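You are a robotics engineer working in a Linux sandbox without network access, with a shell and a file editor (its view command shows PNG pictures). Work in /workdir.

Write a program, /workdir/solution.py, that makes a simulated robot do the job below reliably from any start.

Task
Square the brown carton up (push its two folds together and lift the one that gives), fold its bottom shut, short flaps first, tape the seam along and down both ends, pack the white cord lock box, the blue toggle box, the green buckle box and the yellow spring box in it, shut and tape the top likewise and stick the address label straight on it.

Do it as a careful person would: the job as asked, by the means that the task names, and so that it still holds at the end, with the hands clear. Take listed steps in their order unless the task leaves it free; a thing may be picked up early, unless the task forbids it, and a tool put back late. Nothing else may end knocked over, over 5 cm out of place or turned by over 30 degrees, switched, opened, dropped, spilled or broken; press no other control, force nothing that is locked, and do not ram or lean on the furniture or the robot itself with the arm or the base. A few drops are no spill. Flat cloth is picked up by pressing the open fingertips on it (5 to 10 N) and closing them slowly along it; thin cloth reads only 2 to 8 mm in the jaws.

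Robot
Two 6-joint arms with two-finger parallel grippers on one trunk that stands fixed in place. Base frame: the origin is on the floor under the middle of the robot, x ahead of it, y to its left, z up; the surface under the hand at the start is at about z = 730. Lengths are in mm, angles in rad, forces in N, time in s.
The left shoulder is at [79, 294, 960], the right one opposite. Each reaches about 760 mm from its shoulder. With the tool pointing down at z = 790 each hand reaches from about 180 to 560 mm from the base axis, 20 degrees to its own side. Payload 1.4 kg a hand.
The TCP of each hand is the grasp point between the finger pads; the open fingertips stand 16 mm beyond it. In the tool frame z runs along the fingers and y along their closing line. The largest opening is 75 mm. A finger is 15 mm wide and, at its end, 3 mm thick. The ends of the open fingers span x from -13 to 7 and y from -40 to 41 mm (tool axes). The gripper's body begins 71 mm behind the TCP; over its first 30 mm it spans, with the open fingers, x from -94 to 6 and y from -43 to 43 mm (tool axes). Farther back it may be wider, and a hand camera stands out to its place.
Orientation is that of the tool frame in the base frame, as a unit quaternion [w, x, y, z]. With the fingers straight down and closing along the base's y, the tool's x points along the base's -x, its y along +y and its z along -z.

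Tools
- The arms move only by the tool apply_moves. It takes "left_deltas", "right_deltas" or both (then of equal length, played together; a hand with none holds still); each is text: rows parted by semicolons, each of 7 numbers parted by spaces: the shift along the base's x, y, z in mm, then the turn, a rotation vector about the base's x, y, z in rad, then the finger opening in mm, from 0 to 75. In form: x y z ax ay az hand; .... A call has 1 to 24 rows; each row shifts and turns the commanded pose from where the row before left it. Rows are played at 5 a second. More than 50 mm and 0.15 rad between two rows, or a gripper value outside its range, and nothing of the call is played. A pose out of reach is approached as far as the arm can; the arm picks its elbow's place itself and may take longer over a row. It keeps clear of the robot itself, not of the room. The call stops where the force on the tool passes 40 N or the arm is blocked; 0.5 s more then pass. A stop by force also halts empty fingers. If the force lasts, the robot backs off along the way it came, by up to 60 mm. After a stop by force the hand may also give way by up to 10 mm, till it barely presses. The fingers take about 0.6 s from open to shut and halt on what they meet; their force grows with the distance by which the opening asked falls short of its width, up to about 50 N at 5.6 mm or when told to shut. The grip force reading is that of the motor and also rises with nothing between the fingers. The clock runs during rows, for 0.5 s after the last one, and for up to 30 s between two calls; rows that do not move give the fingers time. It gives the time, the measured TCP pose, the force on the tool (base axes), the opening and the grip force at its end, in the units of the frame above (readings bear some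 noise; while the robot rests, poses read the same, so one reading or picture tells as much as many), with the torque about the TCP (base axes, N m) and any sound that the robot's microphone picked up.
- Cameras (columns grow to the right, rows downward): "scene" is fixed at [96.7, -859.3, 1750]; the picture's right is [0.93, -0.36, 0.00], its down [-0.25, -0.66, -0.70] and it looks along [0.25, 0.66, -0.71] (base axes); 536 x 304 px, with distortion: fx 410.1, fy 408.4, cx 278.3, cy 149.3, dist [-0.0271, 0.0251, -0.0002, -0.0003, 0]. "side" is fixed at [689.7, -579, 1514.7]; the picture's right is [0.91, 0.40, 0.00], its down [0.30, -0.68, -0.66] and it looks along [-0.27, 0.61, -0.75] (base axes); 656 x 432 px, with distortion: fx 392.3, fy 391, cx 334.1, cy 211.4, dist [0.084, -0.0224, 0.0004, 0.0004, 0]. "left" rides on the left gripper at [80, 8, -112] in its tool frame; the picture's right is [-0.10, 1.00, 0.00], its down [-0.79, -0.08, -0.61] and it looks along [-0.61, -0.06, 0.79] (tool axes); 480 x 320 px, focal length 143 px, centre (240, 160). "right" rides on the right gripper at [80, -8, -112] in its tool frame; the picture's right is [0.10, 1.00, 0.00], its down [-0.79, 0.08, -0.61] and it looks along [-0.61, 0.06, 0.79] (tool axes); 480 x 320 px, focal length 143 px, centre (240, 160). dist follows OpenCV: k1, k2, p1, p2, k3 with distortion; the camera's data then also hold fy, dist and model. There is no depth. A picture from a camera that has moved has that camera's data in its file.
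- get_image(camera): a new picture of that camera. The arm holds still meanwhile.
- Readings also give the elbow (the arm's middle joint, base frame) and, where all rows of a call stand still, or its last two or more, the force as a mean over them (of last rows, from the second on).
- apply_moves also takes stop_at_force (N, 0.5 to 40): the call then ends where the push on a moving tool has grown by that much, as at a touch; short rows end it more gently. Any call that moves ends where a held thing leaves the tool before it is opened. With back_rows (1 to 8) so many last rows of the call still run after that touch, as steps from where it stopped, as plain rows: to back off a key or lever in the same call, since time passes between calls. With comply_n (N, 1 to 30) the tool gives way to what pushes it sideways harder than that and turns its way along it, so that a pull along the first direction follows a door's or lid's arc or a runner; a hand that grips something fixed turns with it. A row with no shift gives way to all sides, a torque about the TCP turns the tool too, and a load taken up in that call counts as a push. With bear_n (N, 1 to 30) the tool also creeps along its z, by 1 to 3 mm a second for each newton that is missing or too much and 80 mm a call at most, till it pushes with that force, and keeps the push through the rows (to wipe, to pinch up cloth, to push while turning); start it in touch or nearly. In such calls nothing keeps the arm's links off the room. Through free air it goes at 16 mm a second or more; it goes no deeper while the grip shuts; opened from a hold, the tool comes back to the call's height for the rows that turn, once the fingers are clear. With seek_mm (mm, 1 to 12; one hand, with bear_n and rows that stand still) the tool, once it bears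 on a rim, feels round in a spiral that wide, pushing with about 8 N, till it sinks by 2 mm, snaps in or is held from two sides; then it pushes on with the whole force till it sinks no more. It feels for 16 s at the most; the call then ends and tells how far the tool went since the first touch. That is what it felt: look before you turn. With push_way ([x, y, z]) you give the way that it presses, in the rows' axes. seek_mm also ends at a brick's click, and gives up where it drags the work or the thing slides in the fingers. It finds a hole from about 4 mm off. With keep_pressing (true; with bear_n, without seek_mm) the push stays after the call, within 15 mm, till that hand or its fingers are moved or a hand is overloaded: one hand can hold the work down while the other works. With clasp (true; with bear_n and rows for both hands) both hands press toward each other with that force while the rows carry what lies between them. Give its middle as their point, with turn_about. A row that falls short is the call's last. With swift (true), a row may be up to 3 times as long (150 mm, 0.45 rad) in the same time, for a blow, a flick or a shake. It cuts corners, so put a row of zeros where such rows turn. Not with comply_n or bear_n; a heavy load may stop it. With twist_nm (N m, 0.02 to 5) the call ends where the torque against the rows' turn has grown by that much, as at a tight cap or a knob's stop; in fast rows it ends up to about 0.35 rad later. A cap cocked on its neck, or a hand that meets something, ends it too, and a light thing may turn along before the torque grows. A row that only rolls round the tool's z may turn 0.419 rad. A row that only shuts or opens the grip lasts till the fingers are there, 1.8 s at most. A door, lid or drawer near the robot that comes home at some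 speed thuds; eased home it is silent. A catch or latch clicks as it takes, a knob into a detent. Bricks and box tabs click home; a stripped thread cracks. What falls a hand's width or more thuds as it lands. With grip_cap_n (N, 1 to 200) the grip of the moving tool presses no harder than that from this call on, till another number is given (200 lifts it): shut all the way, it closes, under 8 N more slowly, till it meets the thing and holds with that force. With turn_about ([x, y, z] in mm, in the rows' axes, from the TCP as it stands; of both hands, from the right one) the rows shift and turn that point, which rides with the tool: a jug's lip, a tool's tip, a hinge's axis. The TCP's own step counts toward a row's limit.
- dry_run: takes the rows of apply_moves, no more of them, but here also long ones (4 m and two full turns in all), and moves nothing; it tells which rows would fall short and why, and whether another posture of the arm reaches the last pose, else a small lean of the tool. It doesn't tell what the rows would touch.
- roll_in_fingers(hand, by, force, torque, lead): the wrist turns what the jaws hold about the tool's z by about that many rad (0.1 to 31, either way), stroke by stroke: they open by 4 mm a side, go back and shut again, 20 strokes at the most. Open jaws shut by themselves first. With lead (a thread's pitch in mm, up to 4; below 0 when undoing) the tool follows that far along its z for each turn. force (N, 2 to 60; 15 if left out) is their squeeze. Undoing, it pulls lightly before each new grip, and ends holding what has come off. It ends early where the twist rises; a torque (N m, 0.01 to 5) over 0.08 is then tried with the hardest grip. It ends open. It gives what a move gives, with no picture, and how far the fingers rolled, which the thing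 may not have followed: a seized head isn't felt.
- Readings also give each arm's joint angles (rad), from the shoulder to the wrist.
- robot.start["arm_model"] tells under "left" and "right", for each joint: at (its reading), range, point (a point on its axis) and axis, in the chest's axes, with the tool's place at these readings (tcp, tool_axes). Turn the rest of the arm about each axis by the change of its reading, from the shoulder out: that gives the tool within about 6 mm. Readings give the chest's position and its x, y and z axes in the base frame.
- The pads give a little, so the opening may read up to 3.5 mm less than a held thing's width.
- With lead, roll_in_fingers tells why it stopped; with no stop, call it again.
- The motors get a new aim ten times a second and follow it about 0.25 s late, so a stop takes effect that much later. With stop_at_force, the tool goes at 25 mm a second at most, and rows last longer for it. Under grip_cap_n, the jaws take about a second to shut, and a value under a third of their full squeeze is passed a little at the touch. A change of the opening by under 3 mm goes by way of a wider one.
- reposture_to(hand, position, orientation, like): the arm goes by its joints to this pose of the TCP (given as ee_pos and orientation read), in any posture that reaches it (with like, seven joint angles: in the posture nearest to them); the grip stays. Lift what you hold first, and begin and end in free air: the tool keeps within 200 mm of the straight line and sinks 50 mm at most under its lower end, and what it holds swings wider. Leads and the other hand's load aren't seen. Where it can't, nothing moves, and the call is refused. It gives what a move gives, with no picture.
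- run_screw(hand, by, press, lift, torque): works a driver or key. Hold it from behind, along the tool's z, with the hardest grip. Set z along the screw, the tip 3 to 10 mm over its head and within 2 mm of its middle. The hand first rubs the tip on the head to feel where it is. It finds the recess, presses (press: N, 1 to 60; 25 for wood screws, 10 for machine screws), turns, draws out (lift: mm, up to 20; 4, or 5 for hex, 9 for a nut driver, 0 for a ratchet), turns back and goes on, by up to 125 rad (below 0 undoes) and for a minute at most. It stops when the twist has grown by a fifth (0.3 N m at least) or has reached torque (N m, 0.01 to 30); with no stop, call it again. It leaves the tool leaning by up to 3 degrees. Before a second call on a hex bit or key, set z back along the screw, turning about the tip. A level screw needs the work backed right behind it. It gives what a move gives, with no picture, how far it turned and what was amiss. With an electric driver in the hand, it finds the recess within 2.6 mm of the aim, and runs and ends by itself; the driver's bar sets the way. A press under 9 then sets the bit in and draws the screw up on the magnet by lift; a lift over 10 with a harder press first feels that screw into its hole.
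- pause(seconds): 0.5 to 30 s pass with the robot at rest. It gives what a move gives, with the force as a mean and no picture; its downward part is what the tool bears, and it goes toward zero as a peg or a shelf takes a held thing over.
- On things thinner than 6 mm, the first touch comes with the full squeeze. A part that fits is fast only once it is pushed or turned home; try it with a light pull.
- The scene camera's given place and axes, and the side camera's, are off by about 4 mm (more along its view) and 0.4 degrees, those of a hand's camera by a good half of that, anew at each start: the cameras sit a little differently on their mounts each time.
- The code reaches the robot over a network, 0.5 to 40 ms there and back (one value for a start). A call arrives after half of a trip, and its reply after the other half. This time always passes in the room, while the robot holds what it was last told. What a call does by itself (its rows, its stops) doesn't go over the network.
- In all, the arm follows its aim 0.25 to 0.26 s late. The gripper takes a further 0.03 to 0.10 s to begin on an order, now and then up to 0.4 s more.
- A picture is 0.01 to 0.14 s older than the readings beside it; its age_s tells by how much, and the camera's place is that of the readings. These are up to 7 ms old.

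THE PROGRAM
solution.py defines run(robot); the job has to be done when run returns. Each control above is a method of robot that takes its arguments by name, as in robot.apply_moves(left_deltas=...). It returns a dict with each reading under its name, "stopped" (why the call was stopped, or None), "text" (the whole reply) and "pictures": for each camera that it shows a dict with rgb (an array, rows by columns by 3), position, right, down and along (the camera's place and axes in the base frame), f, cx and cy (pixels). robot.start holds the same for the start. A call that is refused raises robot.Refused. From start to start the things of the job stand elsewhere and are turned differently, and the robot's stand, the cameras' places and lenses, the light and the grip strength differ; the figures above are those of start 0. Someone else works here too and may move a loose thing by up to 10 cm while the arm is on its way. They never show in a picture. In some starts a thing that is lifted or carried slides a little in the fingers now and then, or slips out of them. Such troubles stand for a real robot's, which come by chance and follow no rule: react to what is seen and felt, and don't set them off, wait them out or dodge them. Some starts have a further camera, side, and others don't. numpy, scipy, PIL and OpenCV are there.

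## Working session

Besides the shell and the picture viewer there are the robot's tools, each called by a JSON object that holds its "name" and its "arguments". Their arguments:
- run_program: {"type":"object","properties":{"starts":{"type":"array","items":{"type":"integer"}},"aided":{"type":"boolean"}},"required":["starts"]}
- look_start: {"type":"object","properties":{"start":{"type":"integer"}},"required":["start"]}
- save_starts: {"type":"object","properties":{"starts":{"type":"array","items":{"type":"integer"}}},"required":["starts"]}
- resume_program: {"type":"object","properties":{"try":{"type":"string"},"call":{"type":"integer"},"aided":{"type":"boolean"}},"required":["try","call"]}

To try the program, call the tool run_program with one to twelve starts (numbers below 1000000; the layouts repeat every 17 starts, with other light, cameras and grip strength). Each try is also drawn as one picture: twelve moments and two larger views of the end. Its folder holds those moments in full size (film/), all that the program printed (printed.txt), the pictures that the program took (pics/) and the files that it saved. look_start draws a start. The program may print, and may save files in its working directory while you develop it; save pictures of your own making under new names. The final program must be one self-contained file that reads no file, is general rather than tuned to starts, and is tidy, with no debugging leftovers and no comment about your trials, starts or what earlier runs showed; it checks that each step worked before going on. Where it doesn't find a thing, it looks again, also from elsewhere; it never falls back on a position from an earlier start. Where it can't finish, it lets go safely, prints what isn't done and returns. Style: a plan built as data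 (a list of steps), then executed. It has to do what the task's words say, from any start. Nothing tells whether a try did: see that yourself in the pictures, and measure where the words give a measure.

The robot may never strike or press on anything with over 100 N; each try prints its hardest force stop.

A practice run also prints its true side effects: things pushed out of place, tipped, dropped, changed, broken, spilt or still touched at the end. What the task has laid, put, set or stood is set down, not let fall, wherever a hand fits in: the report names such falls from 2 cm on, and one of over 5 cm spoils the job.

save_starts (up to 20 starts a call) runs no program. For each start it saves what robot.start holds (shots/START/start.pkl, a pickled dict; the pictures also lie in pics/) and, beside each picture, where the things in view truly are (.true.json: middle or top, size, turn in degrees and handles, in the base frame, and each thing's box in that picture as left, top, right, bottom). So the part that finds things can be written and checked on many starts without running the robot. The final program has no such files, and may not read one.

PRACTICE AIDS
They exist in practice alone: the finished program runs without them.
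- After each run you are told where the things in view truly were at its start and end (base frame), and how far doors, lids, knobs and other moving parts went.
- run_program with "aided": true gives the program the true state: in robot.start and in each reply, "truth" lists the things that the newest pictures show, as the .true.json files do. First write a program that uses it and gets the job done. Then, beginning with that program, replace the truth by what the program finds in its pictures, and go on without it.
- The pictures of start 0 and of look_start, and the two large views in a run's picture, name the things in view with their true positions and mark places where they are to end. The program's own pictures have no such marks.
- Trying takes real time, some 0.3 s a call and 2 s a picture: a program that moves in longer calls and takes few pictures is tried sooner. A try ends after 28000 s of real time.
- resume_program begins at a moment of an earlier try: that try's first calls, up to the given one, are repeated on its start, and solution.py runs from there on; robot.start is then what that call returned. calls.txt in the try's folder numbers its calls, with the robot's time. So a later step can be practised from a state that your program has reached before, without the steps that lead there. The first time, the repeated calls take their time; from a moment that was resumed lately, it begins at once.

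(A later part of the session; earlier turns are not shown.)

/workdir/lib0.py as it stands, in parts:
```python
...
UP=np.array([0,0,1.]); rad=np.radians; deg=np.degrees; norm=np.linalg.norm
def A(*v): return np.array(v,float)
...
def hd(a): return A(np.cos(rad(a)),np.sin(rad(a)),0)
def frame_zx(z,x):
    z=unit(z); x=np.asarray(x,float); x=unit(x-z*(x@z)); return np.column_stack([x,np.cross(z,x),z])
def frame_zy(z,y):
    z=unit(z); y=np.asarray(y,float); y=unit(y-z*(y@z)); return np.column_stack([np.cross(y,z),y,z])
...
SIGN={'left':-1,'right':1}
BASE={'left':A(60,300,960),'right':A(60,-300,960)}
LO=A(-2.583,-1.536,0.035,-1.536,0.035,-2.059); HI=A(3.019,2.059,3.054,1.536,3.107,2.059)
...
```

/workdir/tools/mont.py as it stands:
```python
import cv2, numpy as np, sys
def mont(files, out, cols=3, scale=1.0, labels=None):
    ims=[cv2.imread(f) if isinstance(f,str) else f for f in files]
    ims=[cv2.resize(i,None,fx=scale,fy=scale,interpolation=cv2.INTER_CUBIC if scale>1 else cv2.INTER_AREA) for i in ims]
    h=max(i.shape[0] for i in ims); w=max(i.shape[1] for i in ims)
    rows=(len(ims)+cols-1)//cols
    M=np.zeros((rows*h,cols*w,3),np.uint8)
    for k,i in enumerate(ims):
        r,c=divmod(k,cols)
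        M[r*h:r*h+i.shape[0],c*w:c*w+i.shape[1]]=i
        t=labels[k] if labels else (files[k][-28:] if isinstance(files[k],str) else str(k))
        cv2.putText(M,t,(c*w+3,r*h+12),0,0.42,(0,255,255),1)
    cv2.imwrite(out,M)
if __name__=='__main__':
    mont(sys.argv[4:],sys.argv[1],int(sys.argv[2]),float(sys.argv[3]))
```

{"name": "resume_program", "arguments": {"try": "015_start4", "call": 8, "aided": true}}

```text
start 4: the program ran to its end; ended at 33 s after 21 calls; force stops 0; side effects: pk carton left is still touched; pk gun is still touched; picture: runs/017_start4/film.png
truly, at the start (base frame, mm): white cord lock box middle [525.0, 378.0, 748.0], turned 149.0 degrees; brown carton inside top [408.0, 23.0, 808.0], turned -90.0 degrees; blue toggle box middle [325.0, 371.0, 748.0], turned -108.0 degrees; green buckle box middle [616.0, 167.0, 748.0], turned -173.0 degrees; yellow spring box middle [493.0, 209.0, 748.0], turned 143.0 degrees; address label middle [643.0, -357.0, 805.0], turned -90.0 degrees; brown carton back bottom flap middle [364.0, -127.0, 741.0], turned to 0.0 degrees (shut 90.0, open 0.0); brown carton left bottom flap middle [368.0, 58.0, 738.0], turned to 0.0 degrees (shut 90.0, open 0.0); brown carton front bottom flap middle [364.0, 23.0, 732.0], turned to 0.0 degrees (shut 90.0, open 0.0); brown carton right bottom flap middle [368.0, -162.0, 734.0], turned to -0.0 degrees (shut 90.0, open 0.0); brown carton left wall middle [448.0, 58.0, 738.0], turned to 2.0 degrees (shut 90.0, open 0.0); brown carton back wall middle [448.0, -127.0, 741.0], turned to 178.0 degrees (shut 90.0, open 0.0); brown carton right wall middle [448.0, -162.0, 734.0], turned to 2.0 degrees (shut 90.0, open 0.0); brown carton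 left top flap middle [528.0, 58.0, 738.0], turned to 0.0 degrees (shut 90.0, open 0.0); brown carton front top flap middle [532.0, 23.0, 732.0], turned to 0.0 degrees (shut 90.0, open 0.0); brown carton back top flap middle [532.0, -127.0, 741.0], turned to 0.0 degrees (shut 90.0, open 0.0)
truly, at the end (base frame, mm): white cord lock box middle [525.0, 378.0, 748.0], turned 149.0 degrees; brown carton inside top [386.0, 41.0, 808.0], turned -104.0 degrees; blue toggle box middle [325.0, 371.0, 748.0], turned -108.0 degrees; green buckle box middle [616.0, 167.0, 748.0], turned -173.0 degrees; yellow spring box middle [493.0, 209.0, 748.0], turned 143.0 degrees; address label middle [643.0, -357.0, 805.0], turned -90.0 degrees; brown carton left wall middle [433.0, 65.0, 738.0], turned to 2.0 degrees (shut 90.0, open 0.0); brown carton left top flap middle [510.0, 46.0, 738.0], turned to 0.0 degrees (shut 90.0, open 0.0); brown carton left bottom flap middle [355.0, 85.0, 738.0], turned to 0.0 degrees (shut 90.0, open 0.0); red tape gun middle [518.0, -158.0, 882.0], turned -9.0 degrees; brown carton front top flap middle [506.0, 11.0, 732.0], turned to 0.1 degrees (shut 90.0, open 0.0); brown carton front bottom flap middle [343.0, 52.0, 732.0], turned to 0.0 degrees (shut 90.0, open 0.0); brown carton back top flap middle [469.0, -134.0, 741.0], turned to 0.4 degrees (shut 90.0, open 0.0); brown carton back wall middle [388.0, -114.0, 741.0], turned to 178.0 degrees (shut 90.0, open 0.0); brown carton back bottom flap middle [307.0, -94.0, 741.0], turned to 0.0 degrees (shut 90.0, open 0.0); label feeder middle [669.0, -357.0, 767.0], turned -90.0 degrees
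truly, parts that move: brown carton back bottom flap turns from 90 (shut) to 0 (open) degrees: 0 at the start, 0 to 0 on the way, 0 at the end; brown carton left bottom flap turns from 90 (shut) to 0 (open) degrees: 0 at the start, 0 to 0 on the way, 0 at the end; brown carton front bottom flap turns from 90 (shut) to 0 (open) degrees: 0 at the start, 0 to 0 on the way, 0 at the end; brown carton right bottom flap turns from 90 (shut) to 0 (open) degrees: -0 at the start, -0 to -0 on the way, -0 at the end; brown carton left wall turns from 90 (shut) to 0 (open) degrees: 2 at the start, 2 to 2 on the way, 2 at the end; brown carton back wall turns from 90 (shut) to 0 (open) degrees: 178 at the start, 178 to 178 on the way, 178 at the end; brown carton right wall turns from 90 (shut) to 0 (open) degrees: 2 at the start, 2 to 2 on the way, 2 at the end; brown carton left top flap turns from 90 (shut) to 0 (open) degrees: 0 at the start, 0 to 0 on the way, 0 at the end
 #9 t11.7 l p [450.5  72.2 794.7] err [0.5 2.2 4.7] [-0.3 -0.3  0. ] F [-2.8, 1.1, -1.1] gap 0.0
  !! stopped in row 2 (left hand): TOUCH; line
 #10 t14.3 l p [453.   69.4 756.6] err [ 3.  -0.6  0. ] [-0.6 -0.6  0. ] F [-1.4, 0.0, 0.6] gap 0.0
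 #11 t15.2 l p [453.3  70.8 752.7] err [ 19.8 -16.9  55.4] [-4.3 -3.3  0.1] F [-2.5, 0.6, 16.9] gap 0.0
UNREACH right 6 3 3 [ 490.68 -156.86 1054.67] [-0.05  0.34  2.17 -0.85  0.5   2.07] -0.07
UNREACH right 7 1 3 [ 434.84 -132.76 1077.99] [-0.04  0.32  2.21 -0.92  0.45  2.17] -0.17
  !! right hand out of reach, approached as far as the arm can: row 21 (row 21: joint 6 at its end (1 is at the shoulder); short by 11.0 mm and 0.052 rad)
 #12 t19.9 r p [ 492.3 -159.  1002.4] err [ 57.5 -26.2 -75.6] [ -8.7   0.4 -11.1] F [0.4, -0.1, -3.9] gap 22.0
UNREACH right 0 1 10 [ 437.14 -132.75  985.69] [ 0.    0.33  2.31 -1.19  0.35  2.42] -0.43
14 0 30 -40 [-1.7, -0.3, -2.6] [534.0, -185.0, 902.0] []
{'name': 'red tape gun', 'centre': [534.0, -185.0, 902.0], 'size': [307.0, 125.0, 58.0], 'yaw': -25.0, 'tilt': 90, 'foot_top_z': [765.0, 1039.0], 'handles': [[454.0, -148.0, 939.0]]}
UNREACH right 0 1 6 [ 438.83 -133.31  927.64] [ 0.    0.66  2.34 -1.51  0.35  2.43] -0.43
16 0 0 -40 [-0.5, -0.8, 0.6] [537.0, -184.0, 867.0] []
UNREACH right 0 1 5 [ 396.08 -117.2   918.56] [ 0.01  0.79  2.36 -1.5   0.34  2.48] -0.48
18 30 0 -40 [2.0, 0.0, -0.3] [509.0, -170.0, 866.0] []
UNREACH right 0 1 4 [ 358.36 -104.22  919.24] [ 0.06  0.77  2.51 -1.56  0.33  2.53] -0.53
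20 70 0 -40 [3.5, -0.3, 0.1] [474.0, -160.0, 865.0] []
UNREACH right 0 1 5 [311.53 -88.01 919.8 ] [ 0.12  0.76  2.66 -1.7   0.39  2.53] -0.53
22 120 0 -40 [3.0, -1.0, 0.5] [431.0, -147.0, 864.0] []
UNREACH right 0 1 7 [281.4  -77.95 975.67] [ 0.2   0.74  2.81 -1.87  0.47  2.53] -0.53
  !! right hand out of reach, approached as far as the arm can: row 1 (row 1: joint 6 at its end (1 is at the shoulder); short by 10.0 mm and 0.035 rad)
24 150 30 -40 [3.1, -0.4, 0.1] [431.0, -147.0, 864.0] []
UNREACH right 0 1 15 [ 418.68 -122.54  998.18] [ 0.24  0.54  2.89 -1.9   0.51  2.53] -0.53
  !! right hand out of reach, approached as far as the arm can: row 5 (row 5: joint 6 at its end (1 is at the shoulder); short by 10.0 mm and 0.052 rad)
27 150 30 0 [-0.4, 0.6, 5.2] [451.0, -146.0, 874.0] []
UNREACH right 0 1 8 [ 484.9  -144.23  963.5 ] [ 0.05  0.55  2.48 -1.47  0.32 -3.04] -1.04
29 150 20 20 [-1.8, -0.9, 14.9] [518.0, -158.0, 882.0] []
```

```bash
cd /workdir; python3 tools/pv.py 17 4 420 170 540,-170,790 14 16 18 20 22 24 27 29
```

```text
(no output)
```

View /workdir/v/m.png

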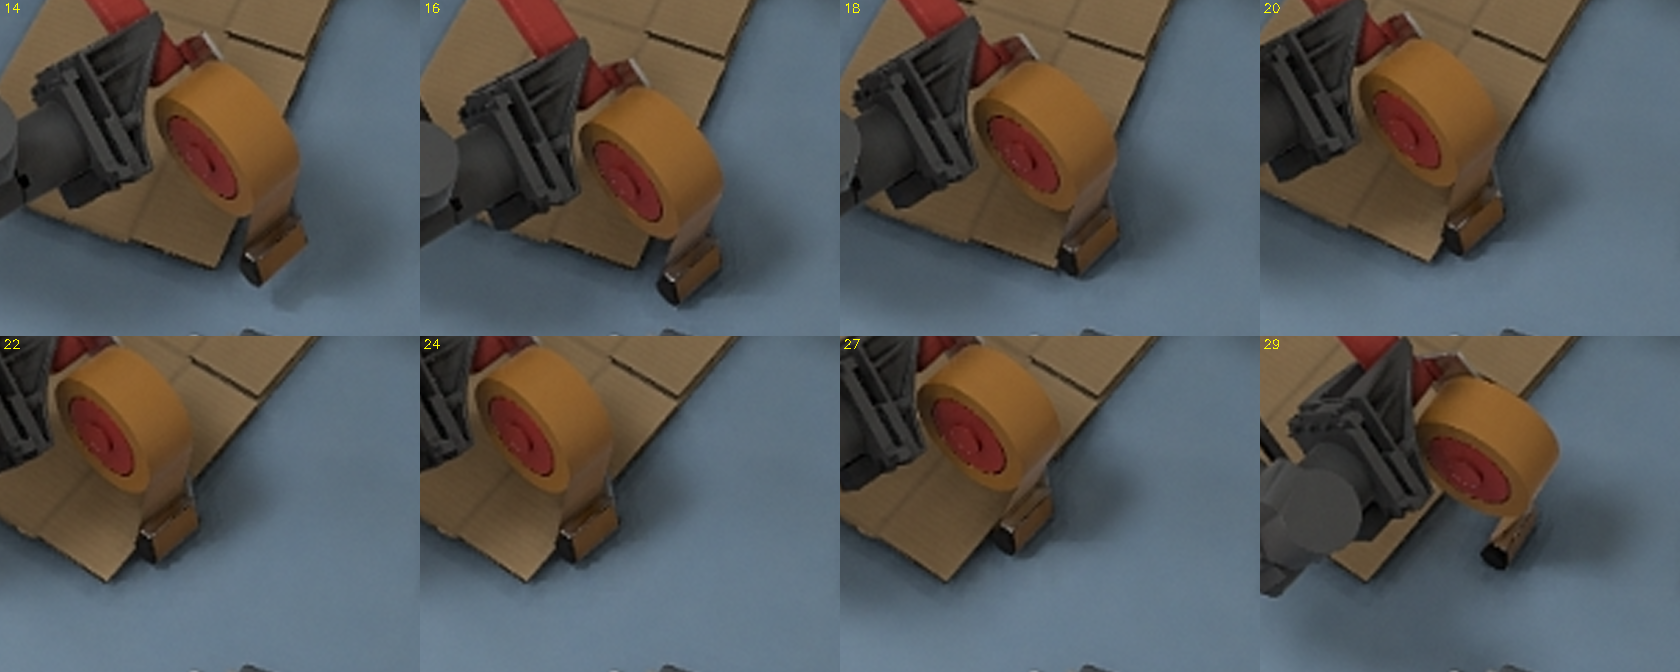

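```bash
cd /workdir; cat >> lib0.py <<'EOF'
def ikv(h,p,R):
    s=SIGN[h]; w=p-R@A(44,0,166.4)-BASE[h]; az=np.arctan2(w[...,1],w[...,0]); ca,sa=np.cos(az)[...,None],np.sin(az)[...,None]
    M0=ca*R[...,0,:]+sa*R[...,1,:]; M1=-sa*R[...,0,:]+ca*R[...,1,:]
    b=np.arcsin(np.clip(-M1[...,2],-1,1)); ph=np.arctan2(M0[...,2],R[...,2,2]); c=np.arctan2(M1[...,0],M1[...,1])
    ph=np.where(ph<-.5,ph+2*np.pi,ph)
    r=np.hypot(w[...,0],w[...,1])-20-74*np.sin(ph); z=w[...,2]-74*np.cos(ph); d=np.hypot(r,z); L=np.hypot(245,60)
    e=np.arccos(np.clip((d*d-264**2-L*L)/(2*264*L),-1,1))
    q2=np.arctan2(r,z)-np.arctan2(L*np.sin(e),264+L*np.cos(e)); q3=e+np.arctan2(60,245)
    q=np.stack([s*az,q2,q3,ph-q2-q3,s*b+np.pi/2,s*c],-1)
    return q,np.minimum(np.minimum(q-LO,HI-q).min(-1),(264+L-d)/200+.03)-.06
def gun_grip(gam,gx=-68):
    """tool pose in gun frame"""
    return A(gx,-17,0),frame_zy(A(np.sin(rad(gam)),0,-np.cos(rad(gam))),A(0,1,0))
def gun_R(t,beta):
    gx=-UP*np.cos(rad(beta))+t*np.sin(rad(beta)); return frame_zx(np.cross(UP,t),gx)
ROLLER=A(141,-51,0)
EOF
cat > tools/srch.py <<'EOF'
import sys; sys.path.insert(0,'/workdir')
from lib0 import *
X,Y=np.meshgrid(np.arange(300,701,50),np.arange(300,-301,-50),indexing='ij'); C=np.stack([X,Y,0*X],-1)
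for h in ('right',):
 for gam in (30,45,60):
  gp,gR=gun_grip(gam); out=[]
  for top in (900,826):
    best=np.full(X.shape,-9.); arg=np.zeros(X.shape)
    for az in range(-180,180,10):
        t=hd(az); m=np.full(X.shape,9.)
        for s,z,be in [(-126,-50,0),(-126,12,0),(0,12,-35),(126,12,-55),(126,-50,-55),(126,-50,-15)]:
            G=gun_R(t,be); p=C+t*s+UP*(top+z)+G@(gp-ROLLER)
            m=np.minimum(m,ikv(h,p,G@gR)[1])
        arg=np.where(m>best,az,arg); best=np.maximum(best,m)
    out.append((best,arg))
  print(h,gam,'cols y',Y[0,1:-2])
  for i in range(len(X)): print(X[i,0],' | '.join(' '.join('%2d@%4d'%(b*100,a) if b>0 else '   .   ' for b,a in zip(B[i,1:-2],Ag[i,1:-2])) for B,Ag in out))
EOF
python3 tools/srch.py
```

```text
right 30 cols y [ 250  200  150  100   50    0  -50 -100 -150 -200]
300    .       .       .       .       .       .       .       .       .       .    |    .       .       .       .       .       .       .       .       .       .   
350    .       .       .       .       .       .       .       .       .       .    |    .       .       .       .       .       .       .       .       .       .   
400    .       .       .       .       .       .       .       .       .       .    |    .       .       .       .       .       .       .       .       .       .   
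450    .       .       .       .       .       .       .       .       .       .    |    .       .       .       .       .       .       .       .       .       .   
500    .       .       .       .       .       .       .       .       .       .    |    .       .       .       .       .       .       .       .       .       .   
550    .       .       .       .       .       .       .       .       .       .    |    .       .       .       .       .       .       .       .       .       .   
600    .       .       .       .       .       .       .       .       .       .    |    .       .       .       .       .       .       .       .       .       .   
650    .       .       .       .       .       .       .       .       .       .    |    .       .       .       .       .       .       .       .       .       .   
700    .       .       .       .       .       .       .       .       .       .    |    .       .       .       .       .       .       .       .       .       .   
right 45 cols y [ 250  200  150  100   50    0  -50 -100 -150 -200]
300    .       .       .       .       .       .       .       .       .       .    |    .       .       .       .       .       .       .       .       .       .   
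350    .       .       .       .       .       .       .       .       .       .    |    .       .       .       .       .       .       .       .       .       .   
400    .       .       .       .       .       .       .       .       .       .    |    .       .       .       .       .       .       .       .       .       .   
450    .       .       .       .       .       .       .       .       .       .    |    .       .       .       .       .       .       .       .       .       .   
500    .       .       .       .       .       .       .       .       .       .    |    .       .       .       .       .       .       .       .       .       .   
550    .       .       .       .       .       .       .       .       .       .    |    .       .       .       .       .       .       .       .       .       .   
600    .       .       .       .       .       .       .       .       .       .    |    .       .       .       .       .       .       .       .       .       .   
650    .       .       .       .       .       .       .       .       .       .    |    .       .       .       .       .       .       .       .       .       .   
700    .       .       .       .       .       .       .       .       .       .    |    .       .       .       .       .       .       .       .       .       .   
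right 60 cols y [ 250  200  150  100   50    0  -50 -100 -150 -200]
300    .       .       .       .       .       .       .       .       .       .    |    .       .       .       .       .       .       .       .       .       .   
350    .       .       .       .       .       .       .       .       .       .    |    .       .       .       .       .       .       .       .       .       .   
400    .       .       .       .       .       .       .       .       .       .    |    .       .       .       .       .       .       .       .       .       .   
450    .       .       .       .       .       .       .       .       .       .    |    .       .       .       .       .       .       .       .       .       .   
500    .       .       .       .       .       .       .       .       .       .    |    .       .       .       .       .       .       .       .       .       .   
550    .       .       .       .       .       .       .       .       .       .    |    .       .       .       .       .       .       .       .       .       .   
600    .       .       .       .       .       .       .       .       .       .    |    .       .       .       .       .       .       .       .       .       .   
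650    .       .       .       .       .       .       .       .       .       .    |    .       .       .       .       .       .       .       .       .       .   
700    .       .       .       .       .       .       .       .       .       .    |    .       .       .       .       .       .       .       .       .       .   
```

```bash
cd /workdir && ls && cat lib0.py
```

```text
__pycache__
lib0.py
pics
runs
shots
solution.py
start0
tools
v
import numpy as np, cv2, pickle
from scipy.spatial.transform import Rotation as Rot
np.set_printoptions(precision=2, suppress=True, linewidth=200)
UP=np.array([0,0,1.]); rad=np.radians; deg=np.degrees; norm=np.linalg.norm
def A(*v): return np.array(v,float)
def unit(v):
    v=np.asarray(v,float); return v/np.linalg.norm(v)
def q2R(q): return Rot.from_quat([q[1],q[2],q[3],q[0]]).as_matrix()
def rv(v): return Rot.from_rotvec(np.asarray(v,float)).as_matrix()
def lg(R): return Rot.from_matrix(R).as_rotvec()
def hd(a): return A(np.cos(rad(a)),np.sin(rad(a)),0)
def frame_zx(z,x):
    z=unit(z); x=np.asarray(x,float); x=unit(x-z*(x@z)); return np.column_stack([x,np.cross(z,x),z])
def frame_zy(z,y):
    z=unit(z); y=np.asarray(y,float); y=unit(y-z*(y@z)); return np.column_stack([np.cross(y,z),y,z])
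DOWN=frame_zx([0,0,-1],[-1,0,0])
SIGN={'left':-1,'right':1}
BASE={'left':A(60,300,960),'right':A(60,-300,960)}
LO=A(-2.583,-1.536,0.035,-1.536,0.035,-2.059); HI=A(3.019,2.059,3.054,1.536,3.107,2.059)
def Ry(a): c,s=np.cos(a),np.sin(a); return np.array([[c,0,s],[0,1,0],[-s,0,c]])
def Rz(a): c,s=np.cos(a),np.sin(a); return np.array([[c,-s,0],[s,c,0],[0,0,1]])
def Rx(a): c,s=np.cos(a),np.sin(a); return np.array([[1,0,0],[0,c,-s],[0,s,c]])
def fk(h,q,full=False):
    s=SIGN[h]; R=Rz(s*q[0]); P=[BASE[h]]; ax=[s*UP]
    p=BASE[h]+R@A(20,0,0); P.append(p); ax.append(R[:,1]); R=R@Ry(q[1])
    p=p+R@A(0,0,264); P.append(p); ax.append(R[:,1]); R=R@Ry(q[2])
    p=p+R@A(-60,0,245); P.append(p); ax.append(R[:,1]); R=R@Ry(q[3])
    p=p+R@A(0,0,74); P.append(p); ax.append(s*R[:,0]); R=R@Rx(s*(q[4]-np.pi/2))
    P.append(p); ax.append(s*R[:,2]); R=R@Rz(s*q[5]); p=p+R@A(44,0,166.4)
    return (p,R,np.array(P),np.array(ax)) if full else (p,R)
def ik(h,p,R):
    s=SIGN[h]; w=p-R@A(44,0,166.4)-BASE[h]; az=np.arctan2(w[1],w[0]); M=Rz(-az)@R
    b=np.arcsin(np.clip(-M[1,2],-1,1)); ph=np.arctan2(M[0,2],M[2,2]); c=np.arctan2(M[1,0],M[1,1])
    if ph<-.5: ph+=2*np.pi
    r=np.hypot(w[0],w[1])-20-74*np.sin(ph); z=w[2]-74*np.cos(ph); d=np.hypot(r,z); L=np.hypot(245,60)
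    ce=(d*d-264**2-L*L)/(2*264*L); e=np.arccos(np.clip(ce,-1,1))
    q2=np.arctan2(r,z)-np.arctan2(L*np.sin(e),264+L*np.cos(e)); q3=e+np.arctan2(60,245)
    q=A(s*az,q2,q3,ph-q2-q3,s*b+np.pi/2,s*c)
    m=min((q-LO).min(),(HI-q).min(),(264+L-d)/200+.03)-.06
    return q,m
def joints(r,h): return np.delete(np.array(r[h+'_joint angles']),2)
def proj(c,P):
    P=np.asarray(P,float)-c['position']; x=P@c['right']; y=P@c['down']; z=np.maximum(P@c['along'],1); x=x/z; y=y/z
    if 'dist' in c:
        k1,k2,p1,p2,k3=c['dist']; r=x*x+y*y; k=1+k1*r+k2*r*r
        x,y=x*k+2*p1*x*y+p2*(r+2*x*x),y*k+p1*(r+2*y*y)+2*p2*x*y
    return np.stack([c['f']*x+c['cx'],c.get('fy',c['f'])*y+c['cy']],-1)
class Bot:
    def __init__(s,robot,cmd=None):
        s.r=robot; s.last=robot.start; s.n=0; s.quiet=False
        if 'left_ee_pos' not in s.last: s.last=robot.pause(seconds=.5)
        s.cmd=cmd or {h:[*s.pose(h),75. if s.last[h+'_gripper_force']<5 and s.last[h+'_finger_gap']>70 else 0.] for h in('left','right')}
    def pose(s,h): return np.array(s.last[h+'_ee_pos'],float),q2R(s.last[h+'_orientation'])
    def go(s,step=40,turn=0.13,still=0,**kw):
        T={h:kw.pop(h) for h in('left','right') if h in kw}
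        T={h:(w if isinstance(w,list) else [w]) for h,w in T.items()}
        rows={h:[] for h in T}; N=max(len(w) for w in T.values()); cur={h:list(s.cmd[h]) for h in T}
        for i in range(N):
            n=1
            for h,w in T.items():
                p,R,g=w[min(i,len(w)-1)]
                n=max(n,norm(np.array(p)-cur[h][0])/step,norm(lg(R@cur[h][1].T))/turn)
            n=int(np.ceil(n-1e-6))
            for h,w in T.items():
                p,R,g=w[min(i,len(w)-1)]
                d=np.r_[(np.array(p)-cur[h][0])/n,lg(R@cur[h][1].T)/n,g]
                for k in range(1,n+1):
                    q,m=ik(h,cur[h][0]+d[:3]*k,rv(d[3:6]*k)@cur[h][1])
                    if m<0: print('UNREACH',h,i,k,n,p,q,round(m,2)); break
                rows[h]+=[d]*n; cur[h]=[np.array(p,float),R,g]
        old={h:list(s.cmd[h]) for h in T}
        for h in T: rows[h]+=[np.r_[np.zeros(6),cur[h][2]]]*still; s.cmd[h]=cur[h]; n=len(rows[h])
        for k in range(0,n,24):
            s.last=s.r.apply_moves(**{h+'_deltas':'; '.join(' '.join('%.5f'%v for v in r) for r in rows[h][k:k+24]) for h in rows},**kw); s.n+=1
            s.extra()
            if s.last['stopped']:
                for h in T:
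                    if "row's line" in s.last['stopped']:
                        j=k+int(s.last['stopped'].split('row ')[1].split()[0])-1; p,R,g=old[h]
                        for d in rows[h][:j]: p=p+d[:3]; R=rv(d[3:6])@R
                        d=rows[h][j]; t=(s.pose(h)[0]-p)@d[:3]/max(d[:3]@d[:3],1e-9)
                        s.cmd[h][:2]=p+t*d[:3],rv(np.clip(t,0,1)*d[3:6])@R
                    else: s.cmd[h][:2]=s.pose(h)
                break
        for h in T: s.show(h)
        return s.last
    def extra(s):
        for l in s.last['text'].split('\n'):
            if not l.startswith(('left_','right_','chest','t:')) and 'joints allow' not in l: print('  !!',l.replace('the force on the tool changed by as much as was asked','TOUCH').replace("the commanded pose now lies on the row's line, as far along as the tool got",'line'))
    def jump(s,h,p,R):
        q=Rot.from_matrix(R).as_quat(); s.last=s.r.reposture_to(hand=h,position=[float(v) for v in p],orientation=[float(q[i]) for i in(3,0,1,2)]); s.n+=1
        s.cmd[h][:2]=np.array(p,float),R; s.extra(); s.show(h)
    def rel(s,h,d=(0,0,0),g=None,w=(0,0,0)):
        p,R,g0=s.cmd[h]; return (p+np.array(d),rv(w)@R,g0 if g is None else g)
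    def show(s,h):
        if s.quiet: return
        p,R=s.pose(h)
        print(' #%d t%.1f'%(s.n,s.last['t']),h[0],'p',p,'err',(p-s.cmd[h][0]).round(1),deg(lg(R@s.cmd[h][1].T)).round(1),'F',s.last[h+'_wrist_force'],'gap',s.last[h+'_finger_gap'])
    def wait(s,t):
        s.last=s.r.pause(seconds=t); s.n+=1; s.extra()
    def pic(s,c,name=None):
        r=s.r.get_image(camera=c); s.n+=1; r['last']=s.last if 'arm_model' not in s.last else {k:v for k,v in s.last.items() if k!='pictures'}; r['cmd']=s.cmd
        pickle.dump(r,open(f'{name or "p%03d"%s.n}.pkl','wb'))
        s.T={t['name'].replace('brown carton ',''):t for t in r.get('truth',[])}
        return r
    def state(s,c='side',name=None):
        s.pic(c,name); T=s.T
        print(' #%d'%s.n,' '.join(f"{''.join(w[0] for w in n.split()[:2])}={t['now']:.0f}" for n,t in sorted(T.items()) if 'now' in t and 'draw' not in n),{k:T['brown carton'][k] for k in('centre','yaw','tilt')} if 'brown carton' in T else '')
        return T
def resume(robot,run,n):
    import glob
    d=pickle.load(open(glob.glob(f'/workdir/runs/{run:03d}_*')[0]+'/p%03d.pkl'%n,'rb'))
    b=Bot.__new__(Bot); b.r=robot; b.last=d['last']; b.cmd=d['cmd']; b.n=n; b.quiet=False
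    b.T={t['name'].replace('brown carton ',''):t for t in d.get('truth',[])}
    return b
def jac(h,q):
    p,R,P,ax=fk(h,q,True); return np.vstack([np.cross(ax,p-P).T/1000,ax.T])
K=A(80,80,80,10,10,10)
def loaded(h,p,R,g,F,M=(0,0,0),at=16):
    q,_=ik(h,p,R); F=np.array(F,float); arm=R[:,2]*at if np.isscalar(at) else at
    return (*fk(h,q+jac(h,q).T@np.r_[F,np.array(M)+np.cross(arm/1000,F)]/K),g)
def carton_from_truth(T):
    """-> origin (front wall centre), R cols (u to left wall, v to back, w to top), theta, flap angles"""
    th=next((T[n]['now'] for n in('left wall','right wall') if n in T),None)
    if th is None: th=180-T['back wall']['now'] if 'back wall' in T else 90
    c,s=np.cos(rad(th)),np.sin(rad(th)); d=A(-c,s,0); n=A(s,c,0)
    W={'front':(A(0,0,0),A(0,1,0),45.5),'back':(A(0,3.5,0)+150*d,A(0,-1,0),45.5),'left':(A(110,1.75,0)+75*d+1.75*n,-n,42),'right':(A(-110,1.75,0)+75*d-1.75*n,n,42)}
    X=[];Y=[];VX=[];VY=[];fl={}
    if 'brown carton' in T: X.append(A(0,0,0)); Y.append(T['brown carton']['centre'])
    for k,(p,inn,hh) in W.items():
        if k+' wall' in T: X.append(p); Y.append(T[k+' wall']['centre'])
        for e,sg in(('top',1),('bottom',-1)):
            t=T.get(f'{k} {e} flap')
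            if t:
                a=rad(t['now']); fl[k[0]+e[0]]=t['now']; w=A(0,0,sg)
                X+=[p+w*hh,p+w*hh+38*(w*np.cos(a)+inn*np.sin(a))]; Y+=[t['pivot'],t['centre']]
                VX.append(np.cross(w,inn)*100); VY.append(A(*t['axis'])*100)
    X=np.array(X);Y=np.array(Y,float)
    R=Rot.align_vectors(np.vstack([Y-Y.mean(0)]+VY),np.vstack([X-X.mean(0)]+VX))[0].as_matrix()
    o=Y.mean(0)-R@X.mean(0)
    return o,R,th,fl,np.abs(X@R.T+o-Y).max()
def _state(s,c='side',name=None):
    s.pic(c,name); T=s.T
    try: o,R,th,fl,e=s.C=carton_from_truth(T)
    except Exception as ex: print(' #%d no carton'%s.n); return T
    print(' #%d th=%.0f'%(s.n,th),' '.join(f'{k}={v:.0f}' for k,v in fl.items() if abs(v)>.5),'mid',(o+R@A(-75*np.cos(rad(th)),1.75+75*np.sin(rad(th)),0)).round(),'u',R[:,0],'w',R[:,2],'e%.1f'%e if e>2 else '')
    return T
Bot.state=_state
def rectify(c,o,ex,ey,w,h,s=2):
    """picture of plane through o, w x h mm, s px/mm; ex to the right, ey up"""
    X,Y=np.meshgrid((np.arange(int(w*s))/s-w/2),(h/2-np.arange(int(h*s))/s))
    u=proj(c,np.array(o)+X[...,None]*ex+Y[...,None]*ey).astype(np.float32)
    return cv2.remap(c['rgb'][:,:,::-1],u[...,0],u[...,1],cv2.INTER_CUBIC)
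def grid(im,w,h,s=2,st=20):
    im=im.copy()
    for x in range(-int(w/2)//st*st,int(w/2),st):
        for y in range(-int(h/2)//st*st,int(h/2),st):
            cv2.circle(im,(int((x+w/2)*s),int((h/2-y)*s)),2 if x%100==0 or y%100==0 else 1,(0,255,0),-1)
    return im
def jpath(h,a,c,n=8):
    qa=ik(h,*a[:2])[0]; qc=ik(h,*c[:2])[0]
    return [(*fk(h,qa+(qc-qa)*t),c[2]) for t in np.linspace(0,1,n+1)[1:]]
def gun_at(P,t,beta,F=(0,0,0),roller=A(-209,-34,0)):
    gx=-UP*np.cos(rad(beta))+t*np.sin(rad(beta)); R=frame_zx(np.cross(t,UP),-gx); arm=R@roller; f=A(*F); W=UP*4.5
    return loaded('right',P-arm,R,0,f+W,M=np.cross(arm/1000,f)+np.cross(R@A(-.09,.015,0),W),at=0)
def ikv(h,p,R):
    s=SIGN[h]; w=p-R@A(44,0,166.4)-BASE[h]; az=np.arctan2(w[...,1],w[...,0]); ca,sa=np.cos(az)[...,None],np.sin(az)[...,None]
    M0=ca*R[...,0,:]+sa*R[...,1,:]; M1=-sa*R[...,0,:]+ca*R[...,1,:]
    b=np.arcsin(np.clip(-M1[...,2],-1,1)); ph=np.arctan2(M0[...,2],R[...,2,2]); c=np.arctan2(M1[...,0],M1[...,1])
    ph=np.where(ph<-.5,ph+2*np.pi,ph)
    r=np.hypot(w[...,0],w[...,1])-20-74*np.sin(ph); z=w[...,2]-74*np.cos(ph); d=np.hypot(r,z); L=np.hypot(245,60)
    e=np.arccos(np.clip((d*d-264**2-L*L)/(2*264*L),-1,1))
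    q2=np.arctan2(r,z)-np.arctan2(L*np.sin(e),264+L*np.cos(e)); q3=e+np.arctan2(60,245)
    q=np.stack([s*az,q2,q3,ph-q2-q3,s*b+np.pi/2,s*c],-1)
    return q,np.minimum(np.minimum(q-LO,HI-q).min(-1),(264+L-d)/200+.03)-.06
def gun_grip(gam,gx=-68):
    """tool pose in gun frame"""
    return A(gx,-17,0),frame_zy(A(np.sin(rad(gam)),0,-np.cos(rad(gam))),A(0,1,0))
def gun_R(t,beta):
    gx=-UP*np.cos(rad(beta))+t*np.sin(rad(beta)); return frame_zx(np.cross(UP,t),gx)
ROLLER=A(141,-51,0)
```

```bash
cd /workdir && cat solution.py && cat tools/srch.py && cat tools/pv.py && ls runs && cat shots/4/pics/*scene*.true.json | head -150
```

```text
import sys,os
sys.path.insert(0,'/workdir')
from lib0 import *
def run(robot):
    b=resume(robot,15,8)
    b.go(left=([450,70,790],DOWN,0)); b.go(left=([450,70,730],DOWN,0),stop_at_force=4)
    b.go(left=loaded('left',*b.pose('left'),0,-UP*20))
    t=hd(160); P=A(540,-170,742.5+12.5)
    b.go(right=jpath('right',b.cmd['right'],gun_at(P+UP*120,t,-40)))
    b.quiet=True
    def do(s,z,beta,F=(0,0)):
        b.go(right=gun_at(P+t*s+UP*z,t,beta,t*F[0]-UP*F[1]),step=10,turn=.06); b.pic('side'); g=b.T.get('red tape gun')
        print(b.n,s,z,beta,b.last['right_wrist_force'],g and g['centre'],[v for n,v in b.T.items() if 'tape' in n and 'gun' not in n])
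    do(0,30,-40); print(b.T['red tape gun']); do(0,0,-40,(0,6)); do(30,0,-40,(4,6)); do(70,0,-40,(4,6)); do(120,0,-40,(4,6)); do(150,30,-40,(4,0)); b.pic('left'); do(150,30,0,(4,0)); do(150,20,20,(4,0))
import sys; sys.path.insert(0,'/workdir')
from lib0 import *
X,Y=np.meshgrid(np.arange(300,701,50),np.arange(300,-301,-50),indexing='ij'); C=np.stack([X,Y,0*X],-1)
for h in ('right',):
 for gam in (30,45,60):
  gp,gR=gun_grip(gam); out=[]
  for top in (900,826):
    best=np.full(X.shape,-9.); arg=np.zeros(X.shape)
    for az in range(-180,180,10):
        t=hd(az); m=np.full(X.shape,9.)
        for s,z,be in [(-126,-50,0),(-126,12,0),(0,12,-35),(126,12,-55),(126,-50,-55),(126,-50,-15)]:
            G=gun_R(t,be); p=C+t*s+UP*(top+z)+G@(gp-ROLLER)
            m=np.minimum(m,ikv(h,p,G@gR)[1])
        arg=np.where(m>best,az,arg); best=np.maximum(best,m)
    out.append((best,arg))
  print(h,gam,'cols y',Y[0,1:-2])
  for i in range(len(X)): print(X[i,0],' | '.join(' '.join('%2d@%4d'%(b*100,a) if b>0 else '   .   ' for b,a in zip(B[i,1:-2],Ag[i,1:-2])) for B,Ag in out))
"""pv.py run out cols zoom half name[:x,y,z]...  -> montage of crops of saved pkl pictures"""
import sys,glob,pickle,cv2,numpy as np
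sys.path[:0]=['/workdir','/workdir/tools']
from mont import mont
from lib0 import *
def rundir(r): return sorted(glob.glob(f'/workdir/runs/{int(r):03d}_*'))[0]
def load(r,n): return pickle.load(open(f'{rundir(r)}/{n if not str(n).isdigit() else "p%03d"%int(n)}.pkl','rb'))
def crop(c,P,half,size=480):
    u=proj(c,P); z=(np.array(P)-c['position'])@c['along']; s=size/(2*half*c['f']/z)
    return cv2.warpAffine(c['rgb'][:,:,::-1],np.array([[s,0,size/2-s*u[0]],[0,s,size*.4-s*u[1]]]),(size,int(size*.8)),flags=cv2.INTER_CUBIC)
if __name__=='__main__':
    r,cols,size,half,P=sys.argv[1],int(sys.argv[2]),int(sys.argv[3]),float(sys.argv[4]),[float(v) for v in sys.argv[5].split(',')]
    names=sys.argv[6:] or sorted(f.split('/')[-1][:-4] for f in glob.glob(rundir(r)+'/p*.pkl'))
    ims=[]
    for n in names:
        (k,c),=load(r,n)['pictures'].items()
        ims.append(crop(c,P,half,size) if k in('side','scene') else cv2.resize(c['rgb'][:240,90:390][::-1,::-1,::-1],(size,int(size*.8)),interpolation=cv2.INTER_CUBIC))
    mont(ims,'/workdir/v/m.png',cols,1.0,names)
002_start8
003_start15
004_start15
005_start0
006_start4
007_start1
008_start1
009_start1
010_start1
011_start4
012_start4
013_start4
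014_start4
015_start4
016_start6
017_start4
{"time_s": 0.0, "things": [{"name": "white cord lock box", "centre": [525.0, 378.0, 748.0], "size": [95.0, 50.0, 36.0], "yaw": 149.0, "tilt": 0, "foot_top_z": [730.0, 766.0], "box": [213, 100, 241, 116]}, {"name": "brown carton inside", "top": [408.0, 23.0, 808.0], "size": [208.0, 138.0], "yaw": -90.0}, {"name": "blue toggle box", "centre": [325.0, 371.0, 748.0], "size": [95.0, 50.0, 36.0], "yaw": -108.0, "tilt": 0, "foot_top_z": [730.0, 766.0], "box": [169, 115, 177, 130]}, {"name": "green buckle box", "centre": [616.0, 167.0, 748.0], "size": [95.0, 50.0, 36.0], "yaw": -173.0, "tilt": 0, "foot_top_z": [730.0, 766.0], "box": [260, 120, 289, 146]}, {"name": "yellow spring box", "centre": [493.0, 209.0, 748.0], "size": [95.0, 50.0, 36.0], "yaw": 143.0, "tilt": 0, "foot_top_z": [730.0, 766.0], "box": [223, 128, 253, 148]}, {"name": "address label", "centre": [643.0, -357.0, 805.0], "size": [76.0, 114.0, 0.0], "yaw": -90.0, "tilt": 0, "foot_top_z": [804.0, 806.0], "box": [358, 218, 411, 261]}, {"name": "brown carton back bottom flap", "centre": [364.0, -127.0, 741.0], "handles": [[334.0, -163.0, 741.0]], "moves": "turns", "axis": [0.0, -1.0, 0.0], "pivot": [402.0, -127.0, 741.0], "now": 0.0, "shut_open": [90.0, 0.0], "box": [221, 197, 279, 268]}, {"name": "brown carton left bottom flap", "centre": [368.0, 58.0, 738.0], "handles": [[338.0, 34.0, 739.0]], "moves": "turns", "axis": [0.0, -1.0, 0.03], "pivot": [406.0, 58.0, 738.0], "now": 0.0, "shut_open": [90.0, 0.0], "box": [205, 164, 244, 206]}, {"name": "brown carton front bottom flap", "centre": [364.0, 23.0, 732.0], "handles": [[334.0, 59.0, 732.0]], "moves": "turns", "axis": [0.0, 1.0, 0.0], "pivot": [402.0, 23.0, 732.0], "now": 0.0, "shut_open": [90.0, 0.0], "box": [204, 174, 243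, 225]}, {"name": "brown carton right bottom flap", "centre": [368.0, -162.0, 734.0], "handles": [[338.0, -138.0, 734.0]], "moves": "turns", "axis": [0.0, 1.0, -0.03], "pivot": [406.0, -162.0, 734.0], "now": -0.0, "shut_open": [90.0, 0.0]}, {"name": "brown carton left wall", "centre": [448.0, 58.0, 738.0], "moves": "turns", "axis": [-1.0, 0.0, 0.0], "pivot": [448.0, -17.0, 739.0], "now": 2.0, "shut_open": [90.0, 0.0], "box": [225, 154, 268, 195]}, {"name": "brown carton back wall", "centre": [448.0, -127.0, 741.0], "moves": "turns", "axis": [-1.0, 0.0, 0.0], "pivot": [448.0, -237.0, 739.0], "now": 178.0, "shut_open": [90.0, 0.0], "box": [243, 184, 309, 256]}, {"name": "brown carton right wall", "centre": [448.0, -162.0, 734.0], "moves": "turns", "axis": [-1.0, 0.0, 0.0], "pivot": [448.0, -87.0, 733.0], "now": 2.0, "shut_open": [90.0, 0.0]}, {"name": "brown carton left top flap", "centre": [528.0, 58.0, 738.0], "handles": [[558.0, 58.0, 738.0]], "moves": "turns", "axis": [0.0, 1.0, -0.03], "pivot": [490.0, 58.0, 738.0], "now": 0.0, "shut_open": [90.0, 0.0], "box": [248, 147, 289, 184]}, {"name": "brown carton front top flap", "centre": [532.0, 23.0, 732.0], "handles": [[562.0, 23.0, 732.0]], "moves": "turns", "axis": [0.0, -1.0, 0.0], "pivot": [494.0, 23.0, 732.0], "now": 0.0, "shut_open": [90.0, 0.0], "box": [268, 148, 289, 184]}, {"name": "brown carton back top flap", "centre": [532.0, -127.0, 741.0], "handles": [[562.0, -127.0, 741.0]], "moves": "turns", "axis": [0.0, 1.0, 0.0], "pivot": [494.0, -127.0, 741.0], "now": 0.0, "shut_open": [90.0, 0.0], "box": [271, 175, 330, 239]}]}
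```

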